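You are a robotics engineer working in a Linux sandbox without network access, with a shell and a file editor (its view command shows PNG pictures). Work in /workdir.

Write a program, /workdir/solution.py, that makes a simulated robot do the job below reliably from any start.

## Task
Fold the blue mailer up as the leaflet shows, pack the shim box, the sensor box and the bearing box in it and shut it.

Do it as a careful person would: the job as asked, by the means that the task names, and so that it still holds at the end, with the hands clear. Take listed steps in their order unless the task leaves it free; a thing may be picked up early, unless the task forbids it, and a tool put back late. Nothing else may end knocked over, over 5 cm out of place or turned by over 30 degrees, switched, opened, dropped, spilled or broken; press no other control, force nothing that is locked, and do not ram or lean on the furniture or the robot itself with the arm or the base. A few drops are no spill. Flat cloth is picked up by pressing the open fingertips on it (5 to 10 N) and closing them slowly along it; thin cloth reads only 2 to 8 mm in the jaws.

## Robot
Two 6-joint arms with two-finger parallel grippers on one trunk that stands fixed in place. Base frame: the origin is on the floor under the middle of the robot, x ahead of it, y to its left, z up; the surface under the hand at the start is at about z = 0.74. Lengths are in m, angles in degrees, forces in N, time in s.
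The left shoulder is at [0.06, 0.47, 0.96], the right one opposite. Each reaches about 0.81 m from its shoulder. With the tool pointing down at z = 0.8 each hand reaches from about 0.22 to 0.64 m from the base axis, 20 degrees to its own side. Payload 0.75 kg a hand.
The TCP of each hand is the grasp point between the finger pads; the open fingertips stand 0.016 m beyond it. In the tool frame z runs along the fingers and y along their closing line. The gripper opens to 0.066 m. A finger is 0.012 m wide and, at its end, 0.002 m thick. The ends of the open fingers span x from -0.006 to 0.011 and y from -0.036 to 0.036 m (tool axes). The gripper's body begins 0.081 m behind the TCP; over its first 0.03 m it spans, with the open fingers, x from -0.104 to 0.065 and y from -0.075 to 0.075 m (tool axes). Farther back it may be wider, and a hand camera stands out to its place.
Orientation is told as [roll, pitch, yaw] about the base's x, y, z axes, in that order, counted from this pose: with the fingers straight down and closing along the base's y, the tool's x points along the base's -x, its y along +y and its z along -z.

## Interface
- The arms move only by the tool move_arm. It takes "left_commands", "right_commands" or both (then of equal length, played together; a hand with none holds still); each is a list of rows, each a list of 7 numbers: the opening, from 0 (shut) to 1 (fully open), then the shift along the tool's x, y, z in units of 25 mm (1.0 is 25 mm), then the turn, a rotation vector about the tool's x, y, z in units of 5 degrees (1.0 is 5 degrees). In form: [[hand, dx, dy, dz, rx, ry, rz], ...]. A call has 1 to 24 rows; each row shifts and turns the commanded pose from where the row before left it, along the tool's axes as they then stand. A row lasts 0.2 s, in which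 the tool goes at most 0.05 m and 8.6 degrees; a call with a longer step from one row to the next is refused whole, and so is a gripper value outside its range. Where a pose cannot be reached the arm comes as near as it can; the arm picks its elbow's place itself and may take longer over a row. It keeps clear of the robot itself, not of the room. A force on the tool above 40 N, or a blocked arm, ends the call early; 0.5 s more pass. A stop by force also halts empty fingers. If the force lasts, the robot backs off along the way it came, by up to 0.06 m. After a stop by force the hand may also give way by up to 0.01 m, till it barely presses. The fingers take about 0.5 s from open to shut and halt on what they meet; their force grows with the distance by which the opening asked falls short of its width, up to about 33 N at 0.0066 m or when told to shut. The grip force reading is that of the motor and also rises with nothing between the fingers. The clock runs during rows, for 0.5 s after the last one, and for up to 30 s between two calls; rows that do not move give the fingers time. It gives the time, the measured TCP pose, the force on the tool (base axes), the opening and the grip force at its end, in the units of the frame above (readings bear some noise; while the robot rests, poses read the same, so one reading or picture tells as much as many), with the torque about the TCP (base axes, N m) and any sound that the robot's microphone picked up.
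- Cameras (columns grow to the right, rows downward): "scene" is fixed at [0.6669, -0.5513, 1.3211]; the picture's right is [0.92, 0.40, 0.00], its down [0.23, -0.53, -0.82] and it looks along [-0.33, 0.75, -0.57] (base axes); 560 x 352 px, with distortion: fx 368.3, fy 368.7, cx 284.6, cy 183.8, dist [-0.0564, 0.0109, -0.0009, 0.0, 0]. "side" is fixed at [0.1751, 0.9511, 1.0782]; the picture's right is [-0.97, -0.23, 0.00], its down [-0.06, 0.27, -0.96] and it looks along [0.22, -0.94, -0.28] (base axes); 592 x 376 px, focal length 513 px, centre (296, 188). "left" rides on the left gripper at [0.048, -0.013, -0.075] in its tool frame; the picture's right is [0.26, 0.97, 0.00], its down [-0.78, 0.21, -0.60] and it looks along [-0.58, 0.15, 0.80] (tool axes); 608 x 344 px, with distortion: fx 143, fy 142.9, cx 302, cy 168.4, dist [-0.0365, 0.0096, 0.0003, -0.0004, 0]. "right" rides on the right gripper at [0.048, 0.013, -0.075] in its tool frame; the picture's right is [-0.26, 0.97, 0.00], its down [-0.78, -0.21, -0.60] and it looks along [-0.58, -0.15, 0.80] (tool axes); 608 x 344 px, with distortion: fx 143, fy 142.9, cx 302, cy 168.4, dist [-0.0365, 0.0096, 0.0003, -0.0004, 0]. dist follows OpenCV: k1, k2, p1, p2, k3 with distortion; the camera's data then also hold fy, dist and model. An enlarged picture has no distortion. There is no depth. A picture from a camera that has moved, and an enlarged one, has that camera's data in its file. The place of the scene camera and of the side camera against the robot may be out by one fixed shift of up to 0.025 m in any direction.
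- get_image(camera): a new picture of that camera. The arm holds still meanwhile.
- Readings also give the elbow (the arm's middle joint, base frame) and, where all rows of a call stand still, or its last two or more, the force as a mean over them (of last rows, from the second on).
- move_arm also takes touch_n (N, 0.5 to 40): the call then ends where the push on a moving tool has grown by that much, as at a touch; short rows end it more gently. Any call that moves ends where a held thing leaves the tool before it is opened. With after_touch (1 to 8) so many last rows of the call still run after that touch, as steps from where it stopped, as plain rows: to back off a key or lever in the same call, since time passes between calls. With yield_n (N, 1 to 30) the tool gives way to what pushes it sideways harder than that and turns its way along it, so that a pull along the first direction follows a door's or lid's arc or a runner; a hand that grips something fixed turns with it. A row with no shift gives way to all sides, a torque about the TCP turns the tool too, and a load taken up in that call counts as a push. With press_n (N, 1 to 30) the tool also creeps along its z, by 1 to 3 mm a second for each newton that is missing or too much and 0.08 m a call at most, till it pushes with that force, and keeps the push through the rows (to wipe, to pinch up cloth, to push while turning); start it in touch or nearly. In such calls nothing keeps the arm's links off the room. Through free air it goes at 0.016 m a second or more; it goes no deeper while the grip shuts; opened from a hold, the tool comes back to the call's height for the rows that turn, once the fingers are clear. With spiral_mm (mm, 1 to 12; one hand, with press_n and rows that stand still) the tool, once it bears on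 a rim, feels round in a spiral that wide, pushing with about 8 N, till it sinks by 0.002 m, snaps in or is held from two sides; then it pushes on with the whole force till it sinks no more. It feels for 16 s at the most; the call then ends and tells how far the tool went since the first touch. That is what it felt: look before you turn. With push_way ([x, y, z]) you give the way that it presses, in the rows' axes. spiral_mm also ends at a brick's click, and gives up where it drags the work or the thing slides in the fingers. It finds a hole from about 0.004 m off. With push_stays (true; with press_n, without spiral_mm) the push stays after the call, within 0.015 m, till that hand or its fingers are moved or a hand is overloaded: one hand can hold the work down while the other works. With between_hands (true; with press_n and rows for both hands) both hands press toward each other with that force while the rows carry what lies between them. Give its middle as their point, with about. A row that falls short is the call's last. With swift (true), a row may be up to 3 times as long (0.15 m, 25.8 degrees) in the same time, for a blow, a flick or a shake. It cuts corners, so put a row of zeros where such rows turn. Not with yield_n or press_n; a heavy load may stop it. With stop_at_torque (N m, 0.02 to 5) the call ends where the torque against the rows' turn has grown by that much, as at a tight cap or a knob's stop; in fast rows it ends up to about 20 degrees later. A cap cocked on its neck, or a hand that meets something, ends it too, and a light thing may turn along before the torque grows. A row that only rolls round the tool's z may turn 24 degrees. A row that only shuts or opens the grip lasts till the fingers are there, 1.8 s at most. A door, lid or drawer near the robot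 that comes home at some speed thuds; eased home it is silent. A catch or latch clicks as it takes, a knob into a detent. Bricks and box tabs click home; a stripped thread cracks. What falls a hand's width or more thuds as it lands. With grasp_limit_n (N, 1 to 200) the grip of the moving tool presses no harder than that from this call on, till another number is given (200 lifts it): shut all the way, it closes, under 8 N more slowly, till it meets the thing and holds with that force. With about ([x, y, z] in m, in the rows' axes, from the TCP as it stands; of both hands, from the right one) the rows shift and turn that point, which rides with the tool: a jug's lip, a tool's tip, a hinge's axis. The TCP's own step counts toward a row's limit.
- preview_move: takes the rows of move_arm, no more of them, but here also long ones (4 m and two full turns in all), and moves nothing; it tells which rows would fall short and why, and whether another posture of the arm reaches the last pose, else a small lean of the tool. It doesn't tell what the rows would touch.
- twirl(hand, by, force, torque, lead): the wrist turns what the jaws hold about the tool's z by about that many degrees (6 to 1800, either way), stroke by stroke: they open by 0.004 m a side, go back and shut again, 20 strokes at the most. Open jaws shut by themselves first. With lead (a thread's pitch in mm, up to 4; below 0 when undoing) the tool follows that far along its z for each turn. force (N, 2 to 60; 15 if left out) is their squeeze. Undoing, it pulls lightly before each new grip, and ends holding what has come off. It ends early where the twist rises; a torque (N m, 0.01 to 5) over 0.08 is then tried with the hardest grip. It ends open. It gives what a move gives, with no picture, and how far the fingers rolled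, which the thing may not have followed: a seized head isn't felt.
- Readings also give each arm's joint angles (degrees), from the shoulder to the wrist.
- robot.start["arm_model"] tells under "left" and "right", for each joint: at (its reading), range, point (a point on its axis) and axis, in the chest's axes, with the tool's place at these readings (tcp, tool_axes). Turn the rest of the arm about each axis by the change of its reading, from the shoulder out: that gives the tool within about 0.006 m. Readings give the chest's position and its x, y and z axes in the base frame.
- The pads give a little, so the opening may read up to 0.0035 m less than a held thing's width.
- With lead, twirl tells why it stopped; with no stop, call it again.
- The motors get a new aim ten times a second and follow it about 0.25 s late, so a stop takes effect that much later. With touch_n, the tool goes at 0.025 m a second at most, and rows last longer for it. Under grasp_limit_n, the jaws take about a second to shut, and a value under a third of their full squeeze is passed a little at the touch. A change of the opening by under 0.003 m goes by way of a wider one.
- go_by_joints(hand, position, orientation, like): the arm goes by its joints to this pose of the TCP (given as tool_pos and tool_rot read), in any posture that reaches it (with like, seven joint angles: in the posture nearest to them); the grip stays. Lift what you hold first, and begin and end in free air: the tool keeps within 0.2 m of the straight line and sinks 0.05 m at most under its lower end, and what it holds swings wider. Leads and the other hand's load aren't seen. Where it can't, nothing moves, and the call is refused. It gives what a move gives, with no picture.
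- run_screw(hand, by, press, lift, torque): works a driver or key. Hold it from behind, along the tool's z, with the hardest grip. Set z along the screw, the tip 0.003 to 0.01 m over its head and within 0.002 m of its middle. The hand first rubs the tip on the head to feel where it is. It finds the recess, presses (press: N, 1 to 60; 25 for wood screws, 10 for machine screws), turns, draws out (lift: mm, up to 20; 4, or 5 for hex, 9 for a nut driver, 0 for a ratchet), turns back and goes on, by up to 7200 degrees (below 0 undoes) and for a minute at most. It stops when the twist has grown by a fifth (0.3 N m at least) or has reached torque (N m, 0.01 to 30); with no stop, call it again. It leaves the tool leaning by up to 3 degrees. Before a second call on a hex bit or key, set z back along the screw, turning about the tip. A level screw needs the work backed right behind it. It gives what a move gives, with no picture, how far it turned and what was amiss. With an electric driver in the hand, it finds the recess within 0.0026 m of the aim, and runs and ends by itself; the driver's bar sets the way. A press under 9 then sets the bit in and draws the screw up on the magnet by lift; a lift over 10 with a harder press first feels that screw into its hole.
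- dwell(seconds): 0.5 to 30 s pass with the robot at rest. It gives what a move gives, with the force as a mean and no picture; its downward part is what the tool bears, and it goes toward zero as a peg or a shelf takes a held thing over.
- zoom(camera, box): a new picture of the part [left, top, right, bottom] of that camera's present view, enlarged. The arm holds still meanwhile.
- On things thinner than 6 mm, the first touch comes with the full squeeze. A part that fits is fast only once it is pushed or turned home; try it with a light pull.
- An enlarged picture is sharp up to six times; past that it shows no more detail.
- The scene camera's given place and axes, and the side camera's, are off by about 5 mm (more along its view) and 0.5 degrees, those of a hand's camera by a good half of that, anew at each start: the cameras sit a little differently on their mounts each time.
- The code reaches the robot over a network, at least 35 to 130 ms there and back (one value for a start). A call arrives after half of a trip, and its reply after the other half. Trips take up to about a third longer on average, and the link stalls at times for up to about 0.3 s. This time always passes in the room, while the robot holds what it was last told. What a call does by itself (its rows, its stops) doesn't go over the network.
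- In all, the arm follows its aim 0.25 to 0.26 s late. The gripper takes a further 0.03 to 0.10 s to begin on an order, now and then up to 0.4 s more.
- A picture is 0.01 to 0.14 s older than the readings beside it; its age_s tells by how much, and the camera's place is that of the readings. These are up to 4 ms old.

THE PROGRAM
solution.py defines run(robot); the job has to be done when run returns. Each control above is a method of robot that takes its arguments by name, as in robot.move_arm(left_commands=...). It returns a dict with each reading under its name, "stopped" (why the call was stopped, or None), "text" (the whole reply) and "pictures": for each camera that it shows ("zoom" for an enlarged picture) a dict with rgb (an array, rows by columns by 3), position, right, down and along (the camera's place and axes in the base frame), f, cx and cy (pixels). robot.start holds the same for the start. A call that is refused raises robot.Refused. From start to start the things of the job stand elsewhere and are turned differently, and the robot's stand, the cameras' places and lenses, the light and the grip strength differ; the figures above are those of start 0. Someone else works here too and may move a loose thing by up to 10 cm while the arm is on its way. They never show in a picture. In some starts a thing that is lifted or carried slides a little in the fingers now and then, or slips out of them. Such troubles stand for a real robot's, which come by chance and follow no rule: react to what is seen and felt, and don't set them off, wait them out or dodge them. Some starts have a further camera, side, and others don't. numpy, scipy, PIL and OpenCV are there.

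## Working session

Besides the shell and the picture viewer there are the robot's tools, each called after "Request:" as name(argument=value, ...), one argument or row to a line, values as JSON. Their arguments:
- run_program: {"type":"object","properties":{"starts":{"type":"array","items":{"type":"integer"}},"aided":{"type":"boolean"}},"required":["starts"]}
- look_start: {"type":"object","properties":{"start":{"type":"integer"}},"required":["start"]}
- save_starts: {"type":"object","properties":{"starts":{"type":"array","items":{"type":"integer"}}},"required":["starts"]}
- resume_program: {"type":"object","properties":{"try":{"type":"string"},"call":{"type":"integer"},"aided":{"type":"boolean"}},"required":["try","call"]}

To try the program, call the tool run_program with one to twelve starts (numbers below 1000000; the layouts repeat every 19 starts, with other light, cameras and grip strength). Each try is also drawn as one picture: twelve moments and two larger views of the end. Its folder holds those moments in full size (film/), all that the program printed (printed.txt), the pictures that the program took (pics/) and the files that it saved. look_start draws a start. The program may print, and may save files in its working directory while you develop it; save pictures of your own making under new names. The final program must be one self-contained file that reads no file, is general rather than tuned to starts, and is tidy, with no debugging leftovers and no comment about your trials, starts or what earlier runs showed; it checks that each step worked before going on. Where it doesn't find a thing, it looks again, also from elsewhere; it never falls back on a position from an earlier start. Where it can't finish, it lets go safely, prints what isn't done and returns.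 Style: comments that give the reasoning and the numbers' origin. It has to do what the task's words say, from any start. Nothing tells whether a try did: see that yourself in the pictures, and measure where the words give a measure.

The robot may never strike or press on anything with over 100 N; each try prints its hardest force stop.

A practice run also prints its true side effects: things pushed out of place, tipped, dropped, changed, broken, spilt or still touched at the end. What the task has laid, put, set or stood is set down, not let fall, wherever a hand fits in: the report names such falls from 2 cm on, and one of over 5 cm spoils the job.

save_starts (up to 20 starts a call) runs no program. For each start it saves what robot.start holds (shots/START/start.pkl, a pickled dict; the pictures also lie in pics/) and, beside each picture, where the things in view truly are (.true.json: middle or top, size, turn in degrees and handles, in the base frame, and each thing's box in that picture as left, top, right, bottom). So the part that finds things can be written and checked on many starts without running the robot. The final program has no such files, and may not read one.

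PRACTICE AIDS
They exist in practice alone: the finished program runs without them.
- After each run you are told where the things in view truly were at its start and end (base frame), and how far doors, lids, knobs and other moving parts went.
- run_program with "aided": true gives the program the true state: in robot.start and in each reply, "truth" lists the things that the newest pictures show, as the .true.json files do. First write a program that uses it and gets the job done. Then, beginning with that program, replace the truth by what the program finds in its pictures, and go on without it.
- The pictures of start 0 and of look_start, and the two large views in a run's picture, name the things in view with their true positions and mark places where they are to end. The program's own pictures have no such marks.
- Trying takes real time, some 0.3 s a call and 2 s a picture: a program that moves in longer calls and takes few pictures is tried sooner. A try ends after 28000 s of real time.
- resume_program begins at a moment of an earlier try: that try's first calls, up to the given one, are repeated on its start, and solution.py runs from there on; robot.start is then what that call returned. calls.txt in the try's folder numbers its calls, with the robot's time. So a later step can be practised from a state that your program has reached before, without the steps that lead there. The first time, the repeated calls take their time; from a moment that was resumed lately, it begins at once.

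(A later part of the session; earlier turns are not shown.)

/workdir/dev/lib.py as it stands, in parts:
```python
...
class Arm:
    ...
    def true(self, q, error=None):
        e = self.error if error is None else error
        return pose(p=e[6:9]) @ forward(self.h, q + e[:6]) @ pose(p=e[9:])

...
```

```bash
cd /workdir; cat src/c_blank.py src/d_rig.py src/e_fold.py
```

```text
# ---------------------------------------------------------------- the flat blank

# The mailer's frame: origin on the table under the middle of its floor, x toward the lid, y to the
# left. Its left half's outline was measured in a rectified, enlarged picture.
CARD = 3.0
HALF_OUTLINE = [
    (-129.5, 10.5), (-129.5, 90), (-127, 90), (-125.5, 117), (-111.5, 142.5), (-64.5, 142.5), (-60, 138),
    (-58, 138), (-58, 167), (-53.7, 167), (-51, 245), (51, 245), (53.7, 167), (58, 167), (58, 138), (60, 138),
    (64.5, 142.5), (111.5, 142.5), (125.5, 117), (127, 90), (129.5, 90), (129.5, 82.5), (131.5, 82.5),
    (132.7, 90), (137.6, 104), (148.8, 120), (163, 134), (178.5, 146.2), (210.5, 146.2), (232, 82.5),
    (239.3, 82.5), (239.3, 77.7), (283.5, 77.7), (292, 76), (299, 71.3), (303.8, 64), (305.5, 55.7)]
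OUTLINE = np.array(HALF_OUTLINE + [(x, -y) for x, y in HALF_OUTLINE[::-1]])


def both_halves(points):
    return points + [(x, -y) for x, y in points[::-1]]


def make_panels():
    """Each panel's parent, a point on its crease, the axis about which it folds up and its outline."""
    panels = {
        "floor": (None, None, None, both_halves([(-56.5, 93.2), (56.5, 93.2)])),
        "front wall": ("floor", (-56.5, 0), Y, both_halves([(-129.5, 90), (-56.5, 90)])),
        "back wall": ("floor", (56.5, 0), -Y, both_halves([(56.5, 90), (129.5, 90)])),
        "lid": ("back wall", (129.5, 0), -Y, both_halves([(129.5, 82.5), (239.3, 82.5)])),
        "tuck flap": ("lid", (239.3, 0), -Y, both_halves(
            [(239.3, 77.7), (283.5, 77.7), (292, 76), (299, 71.3), (303.8, 64), (305.5, 55.7)]))}
    ear = [(60, 90), (60, 138), (64.5, 142.5), (111.5, 142.5), (125.5, 117), (127, 90)]
    wing = [(131.5, 82.5), (132.7, 90), (137.6, 104), (148.8, 120), (163, 134), (178.5, 146.2), (210.5, 146.2),
            (232, 82.5)]
    for h, s in SIDE.items():
        for name, parent, crease, points in (
                ("front ear", "front wall", 90, [(-x, y) for x, y in ear[::-1]]),
                ("back ear", "back wall", 90, ear),
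                ("lid wing", "lid", 82.2, wing),
                ("outer wall", "floor", 93.2, [(-58, 93.2), (-58, 166.2), (58, 166.2), (58, 93.2)]),
                ("wall top", h + " outer wall", 166.2, [(-53.7, 166.2), (-53.7, 173.1), (53.7, 173.1), (53.7, 166.2)]),
                ("inner wall", h + " wall top", 173.1, [(-53.7, 173.1), (-51, 245), (51, 245), (53.7, 173.1)])):
            panels[h + " " + name] = (parent, (0, s * crease), s * X, [(x, s * y) for x, y in points][::s])
    return panels


PANELS = make_panels()


class Mailer:
    """Where the mailer lies and how far each crease stands folded."""

    def __init__(self, T):
        self.T = T
        self.angles = dict.fromkeys(list(PANELS)[1:], 0.0)

    def frame(self, name, bent={}):
        """Takes a point of the flat blank to where this panel has it, with these creases bent anew."""
        parent, crease, axis, _ = PANELS[name]
        if parent is None:
            return self.T
        return self.frame(parent, bent) @ turn_about(vec(*crease, CARD / 2), bent.get(name, self.angles[name]) * axis)

    def tool(self, h, toward, tilt, yaw, roll=0):
        """Tool axes against the mailer, given for the left hand and mirrored for the right."""
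        s = SIDE[h]
        return self.T[:3, :3] @ tilted(s * toward, tilt, s * yaw) @ rot(s * roll * Z)


def outline_samples():
    """Points every 4 mm on the outline's longer edges (not on the tabs), with outward normals."""
    rows = []
    for a, b in zip(OUTLINE, OUTLINE[1:]):
        length, t = np.linalg.norm(b - a), unit(b - a)
        for s in np.arange(3, length - 2.9, 4):
            x, y = a + s * t
            if not (abs(y) > 244 and 17 < abs(x) < 43):
                rows.append([(x, y, 0), (-t[1], t[0], 0)])
    return np.array(rows).transpose(1, 0, 2)


RIM, RIM_OUT = outline_samples()


def blueness(r, b):
    """About +0.3 on the card and -0.3 on the table top, in any of the lights."""
    return (b - r) / (b + r + 20)


def table_grid(step, x=(50, 800), y=(-620, 620), z=TABLE):
    xs, ys = np.meshgrid(np.arange(*x, step), np.arange(*y, step))
    return np.dstack([xs, ys, np.full(xs.shape, z)])


def spot_blank(view, near=None):
    """Rough pose of the flat blank and the share of it that agrees: the outline's best match in the
    picture seen from above. Blue counts for a pose inside the outline and against it outside, table
    colour the other way round, and whatever hides the table (the dark arms) not at all."""
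    step, half = 4, 85
    if near is None:
        grid, yaws = table_grid(step, (-250, 950), (-750, 750)), np.arange(-180, 180, 3.0)
    else:
        grid = table_grid(step, near[0, 3] + vec(-400, 400), near[1, 3] + vec(-400, 400))
        yaws = heading(near) + np.arange(-10, 11, 2.0)
    top = view.from_above(grid)
    blue = blueness(top[..., 0], top[..., 2])
    evidence = np.float32(blue > 0.15) - np.float32(blue < -0.15)
    best = (None, -np.inf)
    for yaw in yaws:
        inside = np.zeros((2 * half + 1,) * 2, np.uint8)
        cv2.fillPoly(inside, [np.int32(np.round(OUTLINE @ rot(yaw * Z)[:2, :2].T / step) + half)], 1)
        template = np.float32(2.0 * inside - cv2.dilate(inside, np.ones((11, 11), np.uint8)))
        _, score, _, (i, j) = cv2.minMaxLoc(cv2.matchTemplate(evidence, template, cv2.TM_CCORR))
        if score / np.abs(template).sum() > best[1]:
            best = (on_table(*grid[j + half, i + half, :2], yaw), score / np.abs(template).sum())
    return best


def fit_blank(view, T, reaches=(16, 12, 8, 5, 3, 3), spread=(20, 3.5)):
    """The camera's pose in the flat blank's frame, starting from T, with its information matrix."""
    x = np.zeros(6)
    for reach in reaches:
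        now = T @ nudge(x)
        # Where the cut edge faces the camera, its foot borders on the table; elsewhere its top does.
        points = RIM + np.outer(((now[:3, 3] - RIM) * RIM_OUT).sum(1) < 0, CARD * Z)
        px, n = view.across(points, np.cross(RIM_OUT, Z), RIM_OUT, now)
        steps = np.arange(-reach - 4, reach + 4.1, 0.5)
        r, _, b = view.sample(px[:, None] + steps[:, None] * n[:, None])
        blue, allowed = blueness(r, b), np.zeros(r.shape, bool)
        allowed[:, 8:-8] = (blue[:, :-16] > 0.1) & (blue[:, 15:-1] < -0.08) & (blue[:, 12:-4] < -0.05) \
            & (r[:, 12:-4] > 60)
        offset, ok = steepest(r, allowed, steps, reach, 15)
        ok &= view.within(px)
        if ok.sum() < 30:
            return None
        P, seen, n = points[ok], (px + offset[:, None] * n)[ok], n[ok]

        def errors(x):
            return ((view.project(P, T @ nudge(x)) - seen) * n).sum(1)
        x, info = refine(errors, x, np.repeat(np.float64(spread), 3), max(0.5, reach / 4))
    return (T @ nudge(x), info) if np.median(np.abs(errors(x))) < 0.4 else None


# ---------------------------------------------------------------- the arms

# Fitted to where the joints come to rest: each stops short of its command by FRICTION, against
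# its last movement, and hangs off it by SAG per metre of the lever that the hand's weight has on it;
# the friction too grows with that lever. STIFFNESS (N m per radian) is the slope of the force
# reading against each joint's lag.
FRICTION = vec(0.14, 0.1, 0.3, 0.21, 0.23, 0.23)
FRICTION_GROWTH = vec(0, 1.5, 0.63, 0, 0, 0)
SAG = vec(0, 2.04, 1.1, 6.1, 1.0, 0)
WEIGHT_AT = vec(0, 0, -142)
STIFFNESS = vec(65, 280, 280, 20, 100, 10)
FULL_GAP = 66.0
ROW = 0.2
NO_PUSH = np.zeros(3)


class Arm:
    """One arm: what it was told, what it reads and where it truly is."""

    def __init__(self, h, reading):
        self.h = h
        self.error = np.zeros(12)       # joint offsets, shift of the arm's foot, shift of the tool
        self.mount = mount(h)
        self.bias = np.zeros(6)
        self.part = tip()               # the point of the tool that pushes
        self.update(reading)
        self.restart()
        # At the start the arm hangs about 6 mm under a command that points straight down.
        self.command = pose(DOWN, self.read[:3, 3] + (1, 0, 6))

    def update(self, reading):
        roll, pitch, yaw = reading[self.h + "_tool_rot"]
        self.read = pose(rot(yaw * Z) @ rot(pitch * Y) @ rot(roll * X) @ DOWN,
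                         1000 * np.array(reading[self.h + "_tool_pos"]))
        self.q = inverse(self.h, self.read)
        self.gap = 1000 * reading[self.h + "_finger_gap"]
        self.force = np.array(reading[self.h + "_wrist_force"])

    def restart(self):
        """After a stop, the robot's command is the pose that it reads."""
        self.command, self.aim, self.aim_gap = self.read, self.T, min(self.gap, FULL_GAP)
        self.q_aim, self.drag, self.push = self.q, np.zeros(6), NO_PUSH

    def true(self, q, error=None):
        e = self.error if error is None else error
        return pose(p=e[6:9]) @ forward(self.h, q + e[:6]) @ pose(p=e[9:])

    def joints(self, T):
        """The readings at which the tool truly has the pose T."""
        e = self.error
        return inverse(self.h, pose(p=-e[6:9]) @ T @ pose(p=-e[9:])) - e[:6]

    @property
    def T(self):
        return self.true(self.q)

    def levers(self, q, point):
        """How far this point of the tool goes for each joint, in metres per radian."""
        here = at(forward(self.h, q), point)
        return np.array([at(forward(self.h, q + 0.01 * e), point) - here for e in np.eye(6)]) / np.radians(10)

    def give(self, way):
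        """How far the pushing part gives way to a force along this direction, in mm per newton."""
        return 1000 * ((self.levers(self.q, self.part) @ way) ** 2 / STIFFNESS).sum()

    def lead(self, q):
        """How far the joints' commands must lie from q to hold the arm there with its push."""
        lever = self.levers(q, WEIGHT_AT)[:, 2]
        return self.bias + SAG * lever + (FRICTION + FRICTION_GROWTH * np.abs(lever)) * self.drag \
            + np.degrees(self.levers(q, self.part) @ self.push / STIFFNESS)

    def learn(self, joints=True, share=0.45):
        """In free air, what is left between aim and reading is partly an error of the lead."""
        self.bias = np.clip(self.bias + joints * share * np.clip(self.q_aim - self.q, -0.8, 0.8), -1.5, 1.5)

    def from_here(self):
        """Plan on from where the tool is, not from where it was meant to be."""
        self.aim, self.q_aim = self.T, self.q

    def row(self, T, gap):
        """The row of move_arm that aims the tool at T, leading each joint by its friction."""
        q = self.joints(T)
        if (q < LIMITS[:, 0]).any() or (q > LIMITS[:, 1]).any() or q[2] < 12:
            raise GiveUp("the %s hand cannot reach %s" % (self.h, np.round(T[:3, 3])))
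        self.drag = np.clip(self.drag + (q - self.q_aim) / 0.1, -1, 1)
        step = apart(self.command, forward(self.h, q + self.lead(q)))
        step /= max(1, np.linalg.norm(step[:3]) / 49, np.linalg.norm(step[3:]) / 8.5)
        self.command = self.command @ nudge(step)
        self.aim, self.q_aim, self.aim_gap = T, q, gap
        return [float(np.clip(gap / FULL_GAP, 0, 1))] + (step / vec(25, 25, 25, 5, 5, 5)).tolist()


class Rig:
    """Both arms and the cameras, in the true base frame."""

    def __init__(self, robot):
        self.robot = robot
        self.arms = {h: Arm(h, robot.start) for h in SIDE}
        self.scene_fix = np.eye(4)
        self.heard = ""

    def __getitem__(self, h):
        return self.arms[h]

    def take(self, reading):
        for arm in self.arms.values():
            arm.update(reading)
        self.heard += reading["text"]
        return reading

    def move(self, ways, speed=120.0, spin=35.0, free=True, least=0.2, squeeze=None):
        """Lead the hands through their waypoints together. ways maps a hand to a list of poses,
        (pose, gap) or (pose, gap, push); lists are of equal length. Speeds are per second, and a leg
        lasts least seconds or more. free tells that the hands end on nothing firmer than a flap."""
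        rows, before = {h: [] for h in ways}, {h: self[h].q for h in ways}
        for legs in zip(*ways.values()):
            starts = [(self[h].aim, self[h].aim_gap, self[h].push) for h in ways]
            ends = [(leg if isinstance(leg, tuple) else (leg,)) for leg in legs]
            ends = [end + start[len(end):] for start, end in zip(starts, ends)]
            steps = [apart(start[0], end[0]) for start, end in zip(starts, ends)]
            seconds = max(max(np.linalg.norm(s[:3]) / speed, np.linalg.norm(s[3:]) / spin, least) for s in steps)
            count = int(np.ceil(seconds / ROW - 1e-6))
            for h, (A, gap_a, push_a), (B, gap_b, push_b) in zip(ways, starts, ends):
                for t in np.arange(1, count + 1) / count:
                    self[h].push = push_a + t * (push_b - push_a)
                    rows[h].append(self[h].row(blend(A, B, t), gap_a + t * (gap_b - gap_a)))
        for i in range(0, len(rows[h]), 24):
            order = {h + "_commands": rows[h][i:i + 24] for h in ways}
            if squeeze:
                order["grasp_limit_n"] = squeeze
            reading = self.take(self.robot.move_arm(**order))
            if reading["stopped"]:
                for arm in self.arms.values():
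                    arm.restart()
                raise GiveUp("a move was stopped: %s" % reading["stopped"])
            if "out of reach" in reading["text"]:
                raise GiveUp("a move fell short")
        for h in ways:
            if free and not self[h].push.any():
                self[h].learn((self[h].q - before[h]) * self[h].drag > 0.3)
                self[h].q_aim = self[h].q

    def wait(self, seconds):
        self.take(self.robot.dwell(seconds=float(seconds)))

    def settle(self, *hands, within=0.8):
        """In free air: correct what friction has left between the tools and their aims."""
        biases = {h: self[h].bias for h in hands}
        for _ in range(3):
            off = [h for h in hands if np.linalg.norm(apart(self[h].T, self[h].aim)[:3]) > within]
            if off:
                self.move({h: [self[h].aim] for h in off}, free=False)
            for h in off:
                self[h].learn()
                self[h].q_aim = self[h].q
        for h in hands:
            self[h].bias = biases[h]

    def hold(self, poses, newtons=8.0):
        """Come down from just above these poses until the fingertips rest on the card, and keep it down.
        The push is given to the joints as torques: a command straight down would drag the card along."""
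        self.move({h: [pose(p=7 * Z) @ T] for h, T in poses.items()}, 60)
        self.move({h: [pose(p=-2.5 * Z) @ T] for h, T in poses.items()}, 20, free=False)
        for h in poses:
            self[h].from_here()
            self[h].drag, self[h].push = np.zeros(6), -newtons * Z
        self.move({h: [self[h].aim] * 2 for h in poses})

    def let_up(self, *hands, by=25.0):
        """End a hold and rise straight up."""
        for h in hands:
            self[h].from_here()
            self[h].push = np.zeros(3)
        self.move({h: [self[h].aim, pose(p=by * Z) @ self[h].aim] for h in hands}, 80)

    def look(self, camera, box=None):
        """A picture, with the camera's pose as well as it is known."""
        if box is None:
            view = View(self.robot.get_image(camera=camera)["pictures"][camera])
        else:
            view = View(self.robot.zoom(camera=camera, box=[int(b) for b in box])["pictures"]["zoom"])
        if camera in SIDE:
            view.T = self[camera].T @ self[camera].mount
        elif camera == "scene":
            view.T = self.scene_fix @ view.T
        return view


def parked(h):
    """Beside the work, high enough to pass over anything on the table."""
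    return placed(tilted(0, 0, -40 * SIDE[h]), (310, 340 * SIDE[h], 960))


def calibrate(rig, blank):
    """Each hand looks at the flat blank from several poses. One fit then gives the blank's pose and
    the errors of both arms, so that the fingertips are known against the card to about 1 mm."""
    sights = []
    for h, s in SIDE.items():
        arm, views, qs = rig[h], [], []
        # x and y of the fingertips from the blank's middle, their height, and the tool's lean and yaw
        for x, y, z, toward, tilt, yaw in (
                (40, 150, 110, -60, 5, -30), (50, 60, 120, -10, 30, 20), (130, 60, 110, -60, 25, -30),
                (60, -20, 90, -90, 40, -80), (30, 60, 100, -150, 25, -130), (50, 170, 90, -120, 10, -170)):
            point = blank[:3, 3] + (x, s * y, z)
            point[0], point[1] = max(point[0], 320), s * max(s * point[1], y - 40)
            rig.move({h: [placed(tilted(s * toward, tilt, s * yaw), point)]}, 200, 40)
            views.append(rig.look(h))
            qs.append(arm.q)
        rig.move({h: [parked(h)]}, 200, 40)
        arm.mount = find_mount(h, views, arm.gap)
        for view, q in zip(views, qs):
            view.T = arm.true(q) @ arm.mount
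            fit = fit_blank(view, inv(spot_blank(view, blank)[0]) @ view.T)
            if fit:
                # 0.5 mm and 0.1 degrees of play in the joints come on top of the picture's own error
                spread = np.linalg.inv(fit[1]) + np.diag(np.repeat([0.5, 0.1], 3) ** 2)
                sights.append((h, q, fit[0], np.linalg.cholesky(np.linalg.inv(spread)).T))
        if sum(sight[0] == h for sight in sights) < 4:
            raise GiveUp("the %s hand's camera cannot make out the blank" % h)
    spread = np.r_[np.tile([1, 1, 1, 2, 2, 5, 2, 2, 2, 0.7, 0.7, 0.7], 2), 30, 30, 5]

    def errors(x):
        place = blank @ pose(rot(x[26] * Z), (x[24], x[25], 0))
        return np.concatenate([x / spread] + [
            weight @ apart(seen, inv(place) @ rig[h].true(q, x[:12] if h == "left" else x[12:24]) @ rig[h].mount)
            for h, q, seen, weight in sights])
    x = least_squares(errors, least_squares(errors, np.zeros(27)).x, loss="soft_l1", f_scale=1.5).x
    rig["left"].error, rig["right"].error = x[:12], x[12:24]
    for arm in rig.arms.values():
        arm.aim = arm.true(arm.q_aim)
    return blank @ pose(rot(x[26] * Z), (x[24], x[25], 0))



# ---------------------------------------------------------------- ways of working the card

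def shift_blank(rig, mailer, goal, spots):
    """Slide the mailer to goal under a fingertip of each hand: the pads grip the card far better
    than the table does, so the hands' readings also tell where it has got to. Of the spots, given
    for the left half, each hand takes the one nearest to x = 340, well within reach and off the trunk."""
    poses = {h: placed(tilted(-80 * s, 18, -20 * s),
                       min((at(mailer.T, (x, s * y, CARD + 0.7)) for x, y in spots), key=lambda p: abs(p[0] - 340)))
             for h, s in SIDE.items()}
    rig.move({h: [(pose(p=50 * Z) @ poses[h], 0)] for h in SIDE}, 200, 50)
    rig.hold(poses, 5)
    before = np.array([at(inv(mailer.T) @ rig[h].T, tip()) for h in SIDE])
    # The table's drag (friction about 0.5) is given to the joints too, or the fingers would dig in.
    way = np.array([at(blend(mailer.T, goal, t), before) for t in np.linspace(0, 1, 6)])
    rig.move({h: [(placed(poses[h][:3, :3], b), 0, 3 * (b - a) / (np.linalg.norm(b - a) + 1) - 5 * Z)
                  for a, b in zip(way[:-1, k], way[1:, k])] for k, h in enumerate(SIDE)}, 40)
    after = np.array([at(rig[h].T, tip()) for h in SIDE])
    yaw = np.degrees(np.diff([np.arctan2(*(p[0] - p[1])[1::-1]) for p in (before, after)]))[0]
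    mailer.T = on_table(*(after.mean(0) - rot(yaw * Z) @ before.mean(0))[:2], yaw)
    rig.let_up(*SIDE, by=50)


def lift_edge(rig, h, edge, length, tilt, angle, seconds, newtons):
    """Raise a flat flap by its cut edge and keep it up till its crease has taken a set; tells whether
    it stayed up. edge is a frame at the foot of the edge, with x outward. One fingertip lands on the
    table just outside, closes on the edge with a limited force, and rises with it by friction. The
    other finger either stands on the card behind the crease (tilt None) or hovers over the flap."""
    arm, clear, axis = rig[h], 3.0, edge[:3, 1]
    lean = np.degrees(2.8 / FULL_GAP) if tilt is None else tilt
    R = max((edge[:3, :3] @ rot(lean * Y) @ rot(yaw * Z) @ DOWN for yaw in (90, -90)),
            key=lambda R: -abs(inverse(h, placed(R, edge[:3, 3]))[5]))
    finger = np.sign(R[:, 1] @ edge[:3, 0])

    def to(z):
        return placed(R, at(edge, (clear, 0, z)), tip(finger, FULL_GAP))
    rig.move({h: [(to(35), FULL_GAP)]}, 200, 50)
    rig.move({h: [to(8)]}, 60)
    rig.settle(h, within=1.5)
    rig.move({h: [to(-2)]}, 15, free=False)
    arm.from_here()
    T, shut = arm.T, FULL_GAP - 14
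    if tilt is None:
        arm.part, arm.drag, arm.push = tip(-finger, FULL_GAP), np.zeros(6), -10 * Z
        pivot = at(T, arm.part)
        T = pose(p=-clear / 2 * edge[:3, 0]) @ T
        rig.move({h: [(turn_about(pivot, 0.5 * axis) @ T, shut)] + [turn_about(pivot, 0.5 * axis) @ T] * 4},
                 free=False, squeeze=newtons)
        way = [turn_about(pivot, -a * length / (FULL_GAP - clear) * axis) @ T for a in np.linspace(0, angle, 9)[1:]]
    else:
        shut = FULL_GAP - 22
        rig.move({h: [(T, shut)] + [T] * 6}, free=False, squeeze=newtons)
        way = [turn_about(at(edge, (-length, 0, CARD / 2)), -a * axis) @ T for a in np.linspace(0, angle, 9)[1:]]
    try:
        rig.move({h: way}, 20, 10, free=False)
        if arm.gap > shut + 2:
            rig.wait(seconds)
    except GiveUp:
        pass
    held = arm.gap > shut + 2
    arm.from_here()
    arm.part, arm.push = tip(), NO_PUSH
    rig.move({h: [(arm.aim, FULL_GAP), pose(p=15 * Z + 6 * edge[:3, 0]) @ arm.aim]}, 60, free=False, least=0.4)
    return held
```

```bash
cd /workdir; cat dev/harness.py dev/x8.py dev/model.py dev/plan.py dev/p3.py dev/tr.py
```

```text
# ================= development only =================
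import pickle, os, sys, time
np.set_printoptions(precision=1,suppress=True,linewidth=200)
class Spy:
    def __init__(s,robot,n=0):
        s.robot=robot; s.start=robot.start; s.Refused=robot.Refused; s.n=n; s.log=[]; s.last=robot.start; s.rig=None; s.tag=''
    def __getattr__(s,name):
        f=getattr(s.robot,name)
        def call(**k):
            r=f(**k); s.n+=1
            if 'clock' in r: s.last=r
            elif 'truth' in r: s.last=dict(s.last,truth=r['truth'])
            e=dict(n=s.n,name=name,k=k,r=dict(r),tag=s.tag)
            if s.rig: e['arms']={h:dict(a.__dict__) for h,a in s.rig.arms.items()}; e['scene_fix']=s.rig.scene_fix; e['fix']=getattr(s.rig,'fix',np.eye(4))
            s.log.append(e)
            for line in r.get('text','').split('\n'):
                if 'clock' in r and not line.startswith(('left_','right_','chest','clock')) and 'joints allow' not in line: say('   [%d] TEXT'%s.n,line[:300])
            return r
        return call
_out=None
def say(*a):
    global _out
    if _out is None: _out=open('out.txt','w')
    print(*a,file=_out,flush=True)
SHORT={'front wall':'F','back wall':'B','lid':'lid','tuck flap':'tuck'}
for _s in ('left','right'):
    for _k,_v in (('front ear','fe'),('back ear','be'),('outer wall','out'),('wall top','top'),('inner wall','in'),('lid wing','wing')): SHORT[_s+' '+_k]=_s[0].upper()+_v
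def truth(rig,only=None):
    tr={t['name']:t for t in rig.robot.last.get('truth',[])}; o=[]
    if 'blue mailer' in tr: m=tr['blue mailer']; o.append('M(%d,%d,%d y%d t%s)'%(*(1000*np.array(m['centre'])-[0,0,741]),wrap(m['yaw']+90),m['tilt']))
    for k,v in SHORT.items():
        t=tr.get('blue mailer '+k)
        if t and (only is None and abs(t['now'])>0.6 or only and v in only.split()): o.append('%s=%d'%(v,round(t['now'])))
    return ' '.join(o)
def snap(rig,centre,cam='scene',w=200,name=''):
    P=View(rig.robot.start0[cam]); px=P.project(np.array(centre,float)); d=at(inv(P.T),centre)[2]; r=P.f[0]*w/d
    b=np.clip([px[0]-r,px[1]-.63*r,px[0]+r,px[1]+.63*r],0,np.r_[P.size,P.size])
    t=rig.robot.tag; rig.robot.tag='snap '+name; v=rig.look(cam,b); rig.robot.tag=t; return v
def checkpoint(name,rig,**state):
    d={k:v for k,v in rig.__dict__.items() if k!='robot'}
    pickle.dump(dict(n=rig.robot.n,arms={h:a.__dict__ for h,a in rig.arms.items()},rig={k:v for k,v in d.items() if k!='arms'},state=state,start0=rig.robot.start0),open('ck_%s.pkl'%name,'wb'))
    say('CHECKPOINT',name,'call',rig.robot.n,'t=%.0f'%rig.robot.last.get('clock',0))
def begin(robot,ck=None):
    spy=Spy(robot)
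    if ck is None:
        rig=Rig(spy); spy.start0={k:v for k,v in robot.start['pictures'].items()}; state={}
    else:
        c=pickle.load(open(ck,'rb')); rig=Rig.__new__(Rig); rig.__dict__.update(c['rig']); rig.robot=spy; rig.arms={}
        for h,d in c['arms'].items(): a=Arm.__new__(Arm); a.part=tip(); a.__dict__.update(d); rig.arms[h]=a
        spy.n=c['n']; spy.start0=c['start0']; state=c['state']
    spy.rig=rig
    return rig,state
def run(robot):
    rig,state=begin(robot,CK)
    try: experiment(rig,**state)
    except Exception:
        import traceback; say(traceback.format_exc()[-1200:])
    pickle.dump(rig.robot.log,open('log.pkl','wb'))
def now(rig,short):
    n='blue mailer '+{v:k for k,v in SHORT.items()}[short]
    t={t['name']:t for t in rig.robot.last['truth']}.get(n); return t['now'] if t else np.nan
PIV={'back wall':(56.5,0),'front wall':(-56.5,0),'lid':(129.5,0),'tuck flap':(239.3,0)}
for _h,_s in SIDE.items():
    for _k,_v in (('front ear',(-93.8,90)),('back ear',(93.8,90)),('outer wall',(0,93.2)),('wall top',(0,166.2)),('inner wall',(0,173.1)),('lid wing',(182.9,82.2))): PIV[_h+' '+_k]=(_v[0],_v[1]*_s)
def true_mailer(reply,angles=None):
    tr={t['name']:t for t in reply['truth']}; m=tr['blue mailer']; M=Mailer(np.eye(4))
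    if angles: M.angles.update(angles)
    seen={k:tr['blue mailer '+k] for k in PIV if 'blue mailer '+k in tr}
    for k,t in seen.items(): M.angles[k]=t['now']
    def known(k): return k=='floor' or k in seen and known(PANELS[k][0])
    A=[vec(0,0,1)]+[at(M.frame(PANELS[k][0]),(*PIV[k],1.5)) for k in seen if known(PANELS[k][0])]
    Bp=[m['centre']]+[t['pivot'] for k,t in seen.items() if known(PANELS[k][0])]; A=np.array(A); Bp=1000*np.array(Bp)
    f=lambda x:np.r_[(at(on_table(*x),A)-Bp)[:,:2].ravel(),wrap(x[2]-m['yaw']-90)]
    M.T=on_table(*least_squares(f,[*Bp[0,:2],m['yaw']+90]).x); M.seen=list(seen); return M
def true_place(rig): return true_mailer(rig.robot.last).T
def cheat(rig,m):
    t=true_mailer(rig.robot.last,m.angles); m.T=rig.fix@t.T; m.angles=t.angles
def state(rig,m,tag,hands='lr',only=None,parts={}):
    s=tag+' t%.0f'%rig.robot.last['clock']; I=inv(rig.fix@true_place(rig)) if any(t['name']=='blue mailer' for t in rig.robot.last.get('truth',[])) else inv(m.T)
    for h in SIDE:
        if h[0] in hands:
            a=rig[h]; p=parts.get(h,tip()); s+=' %s%s e%s'%(h[0],np.round(at(I@a.T,p)).astype(int),np.round(at(I@a.aim,p)-at(I@a.T,p)).astype(int))
    say(' '.join(s.split()).replace('[ ','['),truth(rig,only))
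def views(rig,name,cams=('scene','left','right')):
    t=rig.robot.tag; rig.robot.tag='view '+name
    for c in cams: rig.look(c)
    rig.robot.tag=t
def preview(rig,ways):
    k={}
    for h,Ts in ways.items():
        c=rig[h].command; rows=[]
        for T in Ts:
            q=rig[h].joints(T); T=forward(h,q+rig[h].lead(q)); rows.append([1.0]+(apart(c,T)/vec(25,25,25,5,5,5)).tolist()); c=T
        k[h+'_commands']=rows
    return rig.robot.preview_move(**k)
def experiment(rig,m):
    d=m; m=Mailer(np.eye(4)); m.__dict__.update(d)
    h='left'; a=rig[h]; part=tip(1,66); P={h:part}
    grip=placed(m.tool('right',5,33,-85),at(m.T,(5,-10,CARD+1.5)))
    for attempt in range(3):
        ok=lift_edge(rig,h,m.T@pose(rot(90*Z),(92,142.5,0)),52.5,None,24,5,5.5); state(rig,m,'lifted %d'%ok,'l',parts=P)
        if ok: break
    else: return
    cheat(rig,m)
    def to(th,r,y,tilt,roll,toward=-90,z=0): return placed(m.tool(h,toward,tilt,toward+90,roll),at(m.frame('back wall',{'back wall':th}),(56.5+r,y,z)),part)
    rig.move({h:[to(0,48,155,30,0,z=25),to(0,48,152,60,0,z=10),to(0,48,150,60,0,z=3)]},80); rig.settle(h); state(rig,m,'before','l',parts=P)
    rig.move({'right':[(pose(p=60*Z)@grip,0)]},200,50); rig.hold({'right':grip},14); cheat(rig,m); state(rig,m,'held')
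    checkpoint('pried',rig,m=m.__dict__)
    a.part=part
    rig.move({h:[to(0,52,125,60,0,z=3),(to(0,52,88,60,0,z=3),66,m.T[:3,:3]@vec(0,-1.5,0))]},30,free=False); state(rig,m,'in','l',parts=P)
    F=0
    for th,tilt,roll,toward in ((12,65,5,-90),(25,72,20,-95),(40,75,35,-100),(50,76,45,-100),(60,76,55,-100),(70,75,65,-98),(80,74,75,-96),(90,73,85,-95),(98,72,92,-95))+((98,72,92,-95),)*4:
        n=m.frame('back wall',{'back wall':th})[:3,2]
        rig.move({h:[(to(th,55,84,tilt,roll,toward),66,F*n+m.T[:3,:3]@vec(0,-1,0))]},30,20,free=False)
        if th==98: rig.wait(2)
        F+=.7*(n@(at(a.aim,part)-at(a.T,part)))/a.give(n); state(rig,m,'th %d F%.1f give%.1f'%(th,F,a.give(n)),parts=P)
        if th in (40,90): snap(rig,at(m.T,(80,80,40)),'side',200); snap(rig,at(m.T,(80,0,40)),'scene',250)
    checkpoint('b95',rig,m=m.__dict__)
    for th,tilt,roll,toward in ((80,74,75,-96),(60,76,55,-100),(45,75,40,-100)):
        rig.move({h:[(to(th,55,84,tilt,roll,toward),66,NO_PUSH)]},30,20,free=False); state(rig,m,'back %d'%th,'l',parts=P)
    rig.move({h:[to(45,55,170,75,40,-100)]},60,free=False); state(rig,m,'out','l',parts=P)
    rig.move({h:[(pose(p=100*Z)@a.aim),(parked(h),0)]},120); a.part=tip(); cheat(rig,m)
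    checkpoint('b50',rig,m=m.__dict__)
import sys,pickle,itertools,glob,json; sys.path.insert(0,'/workdir/dev'); from lib import *
from scipy.spatial import ConvexHull
np.set_printoptions(precision=1,suppress=True,linewidth=200)
def box(x,y,z): return np.array(list(itertools.product(x,y,z)),float)
def hand_parts(h,gap):
    P={}
    for s in (1,-1):
        f=np.vstack([box((-1.4,8),(0,2.4),(16,)),box((-33,25),(4.5,25),(-46,)),box((-25,17),(6,32),(-78,))])
        P['finger%+d'%s]=(f+(0,gap/2,0))*(1,s,1)
    P['rail']=box((-33,22),(-80,80),(-78,-110))
    P['camera']=box((22,66),-12.7*SIDE[h]+vec(-11,11),(-68,-98))
    P['motor']=box((-30,22),(-23,23),(-110,-215))
    P['bracket']=np.vstack([box((-104,),(-23,23),(-81,-112)),box((-30,),(-23,23),(-120,-150))])
    return P
def draw_hull(im,view,P,col,k=1):
    px=view.project(P)*k+(k-1)/2
    cv2.polylines(im,[np.int32(px[ConvexHull(px).vertices]*16)],True,col,1,cv2.LINE_AA,4)
def draw_line(im,view,a,b,col,k=1):
    P=np.linspace(a,b,30); P=P[at(inv(view.T),P)[:,2]>50]
    if len(P)>1: cv2.polylines(im,[np.int32((view.project(P)*k+(k-1)/2)*16)],False,col,1,cv2.LINE_AA,4)
def bright(rgb,k=1,g=.6): return cv2.resize(((rgb[...,::-1]/255.)**g*255).astype(np.uint8),None,fx=k,fy=k,interpolation=cv2.INTER_CUBIC)
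def start(n): return pickle.load(open('/workdir/shots/%d/start.pkl'%n,'rb'))
def true_things(n):
    T={}
    for f in glob.glob('/workdir/shots/%d/pics/*.true.json'%n):
        for t in json.load(open(f))['things']: T[t['name']]=t
    return T
def true_blank(n):
    m=true_things(n)['blue mailer']; return on_table(1000*m['centre'][0],1000*m['centre'][1],m['yaw']+90)

def _sym(p): return p+[(x,-y) for x,y in p[::-1]]
PANELS={'floor':(None,None,None,_sym([(-56.5,93.2),(56.5,93.2)])),
 'F':('floor',(-56.5,0),Y,_sym([(-129.5,90),(-56.5,90)])),
 'B':('floor',(56.5,0),-Y,_sym([(56.5,90),(129.5,90)])),
 'lid':('B',(129.5,0),-Y,_sym([(129.5,82.5),(239.3,82.5)])),
 'tuck':('lid',(239.3,0),-Y,_sym([(239.3,77.7),(283.5,77.7),(299,71.3),(305.5,55.7)]))}
for _n,_s in (('L',1),('R',-1)):
    _m=lambda p:[(x,_s*y) for x,y in p][::_s]
    _ear=[(60,90),(60,138),(64.5,142.5),(111.5,142.5),(125.5,117),(127,90)]
    PANELS[_n+'be']=('B',(0,90*_s),_s*X,_m(_ear)); PANELS[_n+'fe']=('F',(0,90*_s),_s*X,_m([(-x,y) for x,y in _ear[::-1]]))
    PANELS[_n+'wing']=('lid',(0,82.2*_s),_s*X,_m([(131.5,82.5),(137.6,104),(148.8,120),(178.5,146.2),(210.5,146.2),(232,82.5)]))
    PANELS[_n+'out']=('floor',(0,93.2*_s),_s*X,_m([(-58,93.2),(-58,166.2),(58,166.2),(58,93.2)]))
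    PANELS[_n+'top']=(_n+'out',(0,166.2*_s),_s*X,_m([(-53.7,166.2),(-53.7,173.1),(53.7,173.1),(53.7,166.2)]))
    PANELS[_n+'in']=(_n+'top',(0,173.1*_s),_s*X,_m([(-53.7,173.1),(-51,245),(51,245),(53.7,173.1)]))
def frames(ang):
    T={'floor':np.eye(4)}
    for n,(par,p,ax,_) in PANELS.items():
        if par: T[n]=T[par]@turn_about(vec(*p,1.5),ang.get(n,0)*ax)
    return T
def slab(n): p=np.array(PANELS[n][3],float); return np.vstack([np.c_[p,np.full(len(p),z)] for z in (0,3)])
def gjk(A,B):
    """distance between convex hulls (Frank-Wolfe / Gilbert); 0 if they meet"""
    from scipy.optimize import nnls
    M=np.vstack([np.c_[A.T,-B.T],np.r_[np.ones(len(A)),np.zeros(len(B))]*1e4,np.r_[np.zeros(len(A)),np.ones(len(B))]*1e4])
    return nnls(M,vec(0,0,0,1e4,1e4),maxiter=2000)[1]
def arm_parts(h,T,gap):
    P={k:at(T,v) for k,v in hand_parts(h,gap).items()}
    e,w,_=links(h,inverse(h,T)); u=unit(w-e); a=unit(np.cross(u,Z)); b=np.cross(u,a)
    P['forearm']=np.array([c+28*(i*a+j*b) for c in (e,w+20*u) for i in (1,-1) for j in (1,-1)])
    return P
ROOM={'table':box((0,900),(-700,700),(700,740)),'plate':box((-200,172),(-620,620),(783,835)),
      'leaflet':np.vstack([box((640,800),(-250,320),(740,)),box((760,),(-250,320),(1020,))])}
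def clear(h,T,gap,blank,ang,other=None,skip=(),lim=12):
    """list of (distance, hand part, thing) below lim"""
    H=arm_parts(h,T,gap); O=dict(ROOM); F=frames(ang)
    O.update({n:at(blank@F[n],slab(n)) for n in PANELS})
    if other is not None: O.update({'o_'+k:v for k,v in arm_parts(*other).items()})
    out=[]
    for a,A in H.items():
        for b,Bp in O.items():
            if b in skip or (a,b) in skip: continue
            if (np.maximum(A.min(0)-Bp.max(0),Bp.min(0)-A.max(0))>lim).any(): continue
            c=A.mean(0); d=gjk(A-c,Bp-c)
            if d<lim: out.append((round(d,1),a,b))
    return sorted(out)
def report(tag,h,T,gap,blank,ang,other=None,skip=(),lim=8):
    print(tag,'slack %.0f'%slack(h,T),'q',np.round(inverse(h,T)).astype(int),' '.join('%s/%s:%.0f'%(a.replace('finger','f'),b,d) for d,a,b in clear(h,T,gap,blank,ang,other,skip,lim)))
def sketch(items,blank,ang,dirs=((200,25),(90,0),(180,0),(180,89)),size=380,span=520,centre=(0,0,70)):
    """painter's-algorithm orthographic views; items = [(h,T,gap)]"""
    S=[(at(blank@frames(ang)[n],slab(n)),(230,160,90)) for n in PANELS]
    for it in items:
        if isinstance(it,np.ndarray): S.append((it,(80,200,80))); continue
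        h,T,gap=it; S+=[(v,(90,90,200) if h=='left' else (90,170,170)) for v in arm_parts(h,T,gap).values()]
    S.append((ROOM['plate'].clip((100,-300,0),(999,300,999)),(120,120,120)))
    ims=[]; c=at(blank,centre)
    for az,el in dirs:
        w=blank[:3,:3]@vec(cosd(az)*cosd(el),sind(az)*cosd(el),sind(el)); r=unit(np.cross(Z,w)); u=np.cross(w,r); k=size/span
        im=np.full((size,size,3),255,np.uint8); zb=np.full((size,size),-1e9); gx,gy=np.meshgrid(np.arange(size),np.arange(size))
        for P,col in S:
            if col==(120,120,120) and w[0]<-.3 and el<60: continue
            Q=np.c_[(P-c)@r*k+size/2,size/2-(P-c)@u*k,(P-c)@w*k]; hull=ConvexHull(Q)
            for s,eq in zip(hull.simplices,hull.equations):
                if eq[2]<1e-3: continue
                m=np.zeros((size,size),np.uint8); cv2.fillConvexPoly(m,np.int32(np.round(Q[s,:2])),1); m=m>0
                d=np.clip(-(eq[0]*gx+eq[1]*gy+eq[3])/eq[2],Q[s,2].min(),Q[s,2].max()); m&=d>zb; zb[m]=d[m]
                im[m]=np.clip(np.array(col)*(0.65+0.3*eq[2]-0.2*eq[1]+.15*eq[0]),0,255)
        if el==0: cv2.line(im,(0,int(size/2+centre[2]*k)),(size,int(size/2+centre[2]*k)),(0,0,0),1)
        ims.append(im)
    return np.hstack(ims)
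# offline clearance planning with signed (SAT) distances
from model import *
import lib
from scipy.optimize import minimize
class Hull:
    def __init__(s,P,N=None,E=None):
        s.P=P
        if N is None:
            H=ConvexHull(P); N=uniq(H.equations[:,:3]); E=[]
            for i,nb in enumerate(H.neighbors):
                for k,j in enumerate(nb):
                    if j>i and H.equations[i,:3]@H.equations[j,:3]<.999:
                        a,b=np.delete(H.simplices[i],k); E.append(unit(P[a]-P[b]))
            E=uniq(np.array(E))
        s.N,s.E=N,E; s.lo,s.hi=P.min(0),P.max(0)
    def at(s,T): return Hull(at(T,s.P),s.N@T[:3,:3].T,s.E@T[:3,:3].T)
def uniq(V):
    o=[]
    for v in V:
        if all(abs(v@w)<.995 for w in o): o.append(v)
    return np.array(o)
def sd(A,B,lim=25):
    d=np.maximum(A.lo-B.hi,B.lo-A.hi).max()
    if d>lim: return d
    C=np.cross(A.E[:,None],B.E[None]).reshape(-1,3); n=np.linalg.norm(C,axis=1); C=C[n>.05]/n[n>.05,None]
    N=np.vstack([A.N,B.N,C]); a=A.P@N.T; b=B.P@N.T
    return max(d,np.maximum(a.min(0)-b.max(0),b.min(0)-a.max(0)).max())
_H={}
def hand(h,gap):
    k=(h,round(gap))
    if k not in _H:
        P=hand_parts(h,gap); D={n:Hull(p) for n,p in P.items() if 'finger' not in n}
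        for s in (1,-1):
            a,b,c=box((-1.4,8),(0,2.4),(16,)),box((-33,25),(4.5,25),(-46,)),box((-25,17),(6,32),(-78,)); m=a+(b-a)*.25
            f=lambda p:Hull((p+(0,gap/2,0))*(1,s,1))
            D['tip%+d'%s]=f(np.vstack([a,m])); D['f%+d'%s]=f(np.vstack([m,b,c]))
        _H[k]=D
    return _H[k]
FORE_H=Hull(box((-28,28),(-28,28),(0,320)))
def arm(h,T,gap):
    D={k:v.at(T) for k,v in hand(h,gap).items()}
    e,w,_=links(h,inverse(h,T)); u=unit(w-e); a=unit(np.cross(u,Z))
    D['fore']=FORE_H.at(pose(np.array([a,np.cross(u,a),u]).T,e)); return D
SL={n:Hull(slab(n)) for n in PANELS}; RM={k:Hull(v) for k,v in ROOM.items()}
def world(blank,ang,other=None,extra={}):
    F=frames(ang); W={n:SL[n].at(blank@F[n]) for n in PANELS}; W.update(RM); W.update({k:Hull(v) for k,v in extra.items()})
    if other: W.update({'o_'+k:v for k,v in arm(*other).items()})
    return W
def gaps(h,T,gap,W,touch=()):
    """touch: (part, thing) pairs allowed to touch; distances of such fingers count threefold"""
    out=[]
    for a,A in arm(h,T,gap).items():
        for b,Bp in W.items():
            if (a,b) in touch: continue
            d=sd(A,Bp)
            if ('tip'+a[1:],b) in touch: d=3*d+4
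            if d<25: out.append((d,a,b))
    return sorted(out)
def show(tag,h,T,gap,W,touch=(),lim=12):
    print(tag,'slack %.0f'%slack(h,T),'q',np.round(inverse(h,T)).astype(int),' '.join('%s/%s:%.0f'%(a,b,d) for d,a,b in gaps(h,T,gap,W,touch)[:6] if d<lim))
def tool(blank,h,toward,tilt,yaw,roll=0):
    s=SIDE[h]; return blank[:3,:3]@tilted(s*toward,tilt,s*yaw)@rot(s*roll*Z)
def best(tag,h,blank,point,part,gap,Ws,touch,x0,want=14,stay=.01):
    Ws=Ws if isinstance(Ws,list) else [Ws]; x0=vec(*x0)
    T=lambda x:placed(tool(blank,h,*x),point,part)
    def cost(x):
        return sum(max(0,want-d)**2 for W in Ws for d,_,_ in gaps(h,T(x),gap,W,touch))+max(0,15-slack(h,T(x)))**2+stay*((x-x0)**2).sum()
    x=minimize(cost,x0,method='Nelder-Mead',options=dict(initial_simplex=np.vstack([x0,x0+10*np.eye(3)]),xatol=1,fatol=.5,maxfev=150)).x
    for W in Ws: show('%s %s'%(tag,np.round(x).astype(int)),h,T(x),gap,W,touch)
    return T(x)
from plan import *
blank=on_table(335,0,0); part=tip(1,66)
def fork(th,tilt,roll,toward): return placed(tool(blank,'left',toward,tilt,toward+90,roll),at(blank@frames(dict(B=th))['B'],(56.5+53,86,0)),part)
path=((40,75,35,-100),(60,76,55,-100),(80,74,75,-96),(90,73,85,-95),(100,71,94,-95))
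for p in ((5,-10),(-10,-10),(-20,-10)):
  for last in (80,90,100):
    Ws=[world(blank,dict(B=t[0],Lbe=20),('left',fork(*t),66)) for t in path if t[0]<=last and t[0]>=last-25]
    best('%s %d'%(p,last),'right',blank,at(blank,(*p,4.5)),tip(),0,Ws,[('tip+1','floor'),('tip-1','floor')],(-30,22,-30),want=12)
# tr.py run first last [hands] [finger] : tips in the true mailer frame, error, force, truth per call
from model import *
import re; from lib import PANELS
src=open('/workdir/dev/harness.py').read(); exec(src[src.index('SHORT='):src.index('def snap')]); exec(src[src.index('PIV='):src.index('def cheat')])
d=sys.argv[1] if sys.argv[1]!='-' else sorted(glob.glob('/workdir/runs/*'))[-1]
L=pickle.load(open(d+'/log.pkl','rb')); hands=[h for h in SIDE if len(sys.argv)<5 or h[0] in sys.argv[4]]
fin=int(sys.argv[5]) if len(sys.argv)>5 else 0
class O: pass
for e in L:
    if not int(sys.argv[2])<=e['n']<=int(sys.argv[3]) or 'clock' not in e['r']: continue
    r=O(); r.robot=O(); r.robot.last=e['r']; s='%d t%.1f'%(e['n'],e['r']['clock'])
    try: M=e.get('fix',np.eye(4))@true_place(r)
    except Exception: M=on_table(0,0,0)
    for h in hands:
        a=Arm.__new__(Arm); a.__dict__.update(e['arms'][h]); a.update(e['r']); part=tip(fin*SIDE[h],a.gap)
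        p=at(inv(M)@a.T,part); s+=' %s%s e%s F%s g%.0f'%(h[0],p,at(inv(M)@a.aim,part)-p,np.round(a.force@M[:3,:3]).astype(int),a.gap)
    print(re.sub(r'\s+',' ',s).replace('[ ','['),truth(r))
```

View /workdir/start0/pics/000_scene.png

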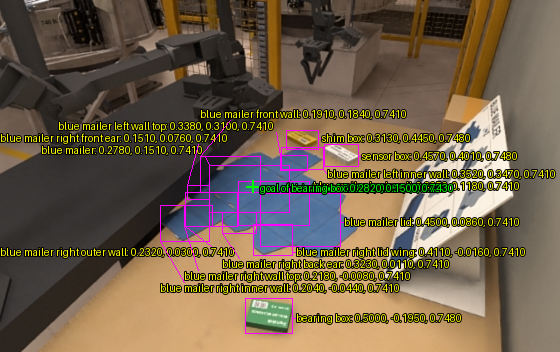

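```bash
cd /workdir; python3 - <<'E'
import json
d=json.load(open('shots/1/pics/000_scene.true.json'))
for t in d['things']:
    if any(k in t['name'] for k in ('lid','tuck','left','goal')) or t['name']=='blue mailer' or 'box' in t['name']: print({k:v for k,v in t.items() if k!='box'})
print([k for k in d])
E
ls runs/031_start1; cat dev/x9.py dev/x14.py
```

```text
{'name': 'blue mailer', 'centre': [0.298, -0.024, 0.741], 'size': [0.186, 0.113, 0.003], 'yaw': -61.0, 'tilt': 0, 'foot_top_z': [0.74, 0.743]}
{'name': 'shim box', 'centre': [0.337, 0.45, 0.748], 'size': [0.09, 0.052, 0.016], 'yaw': 135.0, 'tilt': 0, 'foot_top_z': [0.74, 0.756]}
{'name': 'sensor box', 'centre': [0.496, 0.313, 0.748], 'size': [0.1, 0.046, 0.017], 'yaw': 99.0, 'tilt': 0, 'foot_top_z': [0.74, 0.757]}
{'name': 'bearing box', 'centre': [0.226, -0.379, 0.748], 'size': [0.075, 0.05, 0.016], 'yaw': 143.0, 'tilt': 0, 'foot_top_z': [0.74, 0.756]}
{'name': 'blue mailer left lid wing', 'centre': [0.407, 0.16, 0.741], 'handles': [[0.402, 0.191, 0.741]], 'moves': 'turns', 'axis': [0.88, 0.48, 0.0], 'pivot': [0.419, 0.136, 0.741], 'now': 0.0, 'shut_open': [90.0, 0.0]}
{'name': 'blue mailer left back ear', 'centre': [0.323, 0.121, 0.741], 'handles': [[0.31, 0.136, 0.741]], 'moves': 'turns', 'axis': [0.88, 0.48, 0.0], 'pivot': [0.337, 0.1, 0.741], 'now': 0.0, 'shut_open': [90.0, 0.0]}
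{'name': 'blue mailer left inner wall', 'centre': [0.198, 0.16, 0.741], 'handles': [[0.184, 0.185, 0.741]], 'moves': 'turns', 'axis': [0.88, 0.48, 0.0], 'pivot': [0.215, 0.128, 0.741], 'now': 0.0, 'shut_open': [90.0, 0.0]}
{'name': 'blue mailer left wall top', 'centre': [0.216, 0.125, 0.741], 'moves': 'turns', 'axis': [0.88, 0.48, 0.0], 'pivot': [0.218, 0.122, 0.741], 'now': 0.0, 'shut_open': [90.0, 0.0]}
['time_s', 'things']
calls.txt
film
film.png
log.pkl
out.txt
pics
printed.txt
solution.py
def experiment(rig,m):
    d=m; m=Mailer(np.eye(4)); m.__dict__.update(d)
    for h,name,x,y,L in (('left','Lbe',88,142.5,52.5),('right','Rbe',88,142.5,52.5),('left','Lout',0,245,152)):
        o=OTHER[h]; s=SIDE[h]
        grip=placed(m.tool(o,-70,22,-20),at(m.T,(x,-40*s,CARD+1)))
        rig.move({o:[(pose(p=60*Z)@grip,0)]},200,50); rig.hold({o:grip},8)
        for tilt,N in ((12,5),(12,3),(6,5),(20,5),(12,8)):
            cheat(rig,m); n=rig.robot.n
            pry(rig,h,m.T@pose(rot(90*s*Z),(x,y*s,0)),m.tool(h,-90,tilt,0),L,14*52/L,0,N)
            out=[]
            for e in rig.robot.log[-4:]:
                class O: pass
                r=O(); r.robot=O(); r.robot.last=e['r']; out.append(truth(r,name+' Ltop Lin'*(L>60)))
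            say(h,name,tilt,N,n,' | '.join(out))
        rig.let_up(o); rig.move({k:[pose(p=60*Z)@rig[k].aim,parked(k)] for k in SIDE},200,50)
def experiment(rig,m):
    d=m; m=Mailer(np.eye(4)); m.__dict__.update(d)
    h='left'; a=rig[h]
    def to(th,r=150): return placed(m.tool(h,-45,32,-45),at(m.frame('back wall',{'back wall':th}),(56.5+r,62,CARD)))
    rig.move({h:[pose(p=(0,60,60))@to(64),to(62)]},150); state(rig,m,'above','l')
    for th in (45,35,25,15):
        rig.move({h:[to(th)]},40,free=False); state(rig,m,'th %d'%th,'l')
    for i in range(4): rig.wait(3); state(rig,m,'wait','l')
    snap(rig,at(m.T,(120,40,40)),'side',250)
    rig.move({h:[to(40),to(64)]},80); state(rig,m,'off','l'); rig.wait(5); state(rig,m,'off','l')
```

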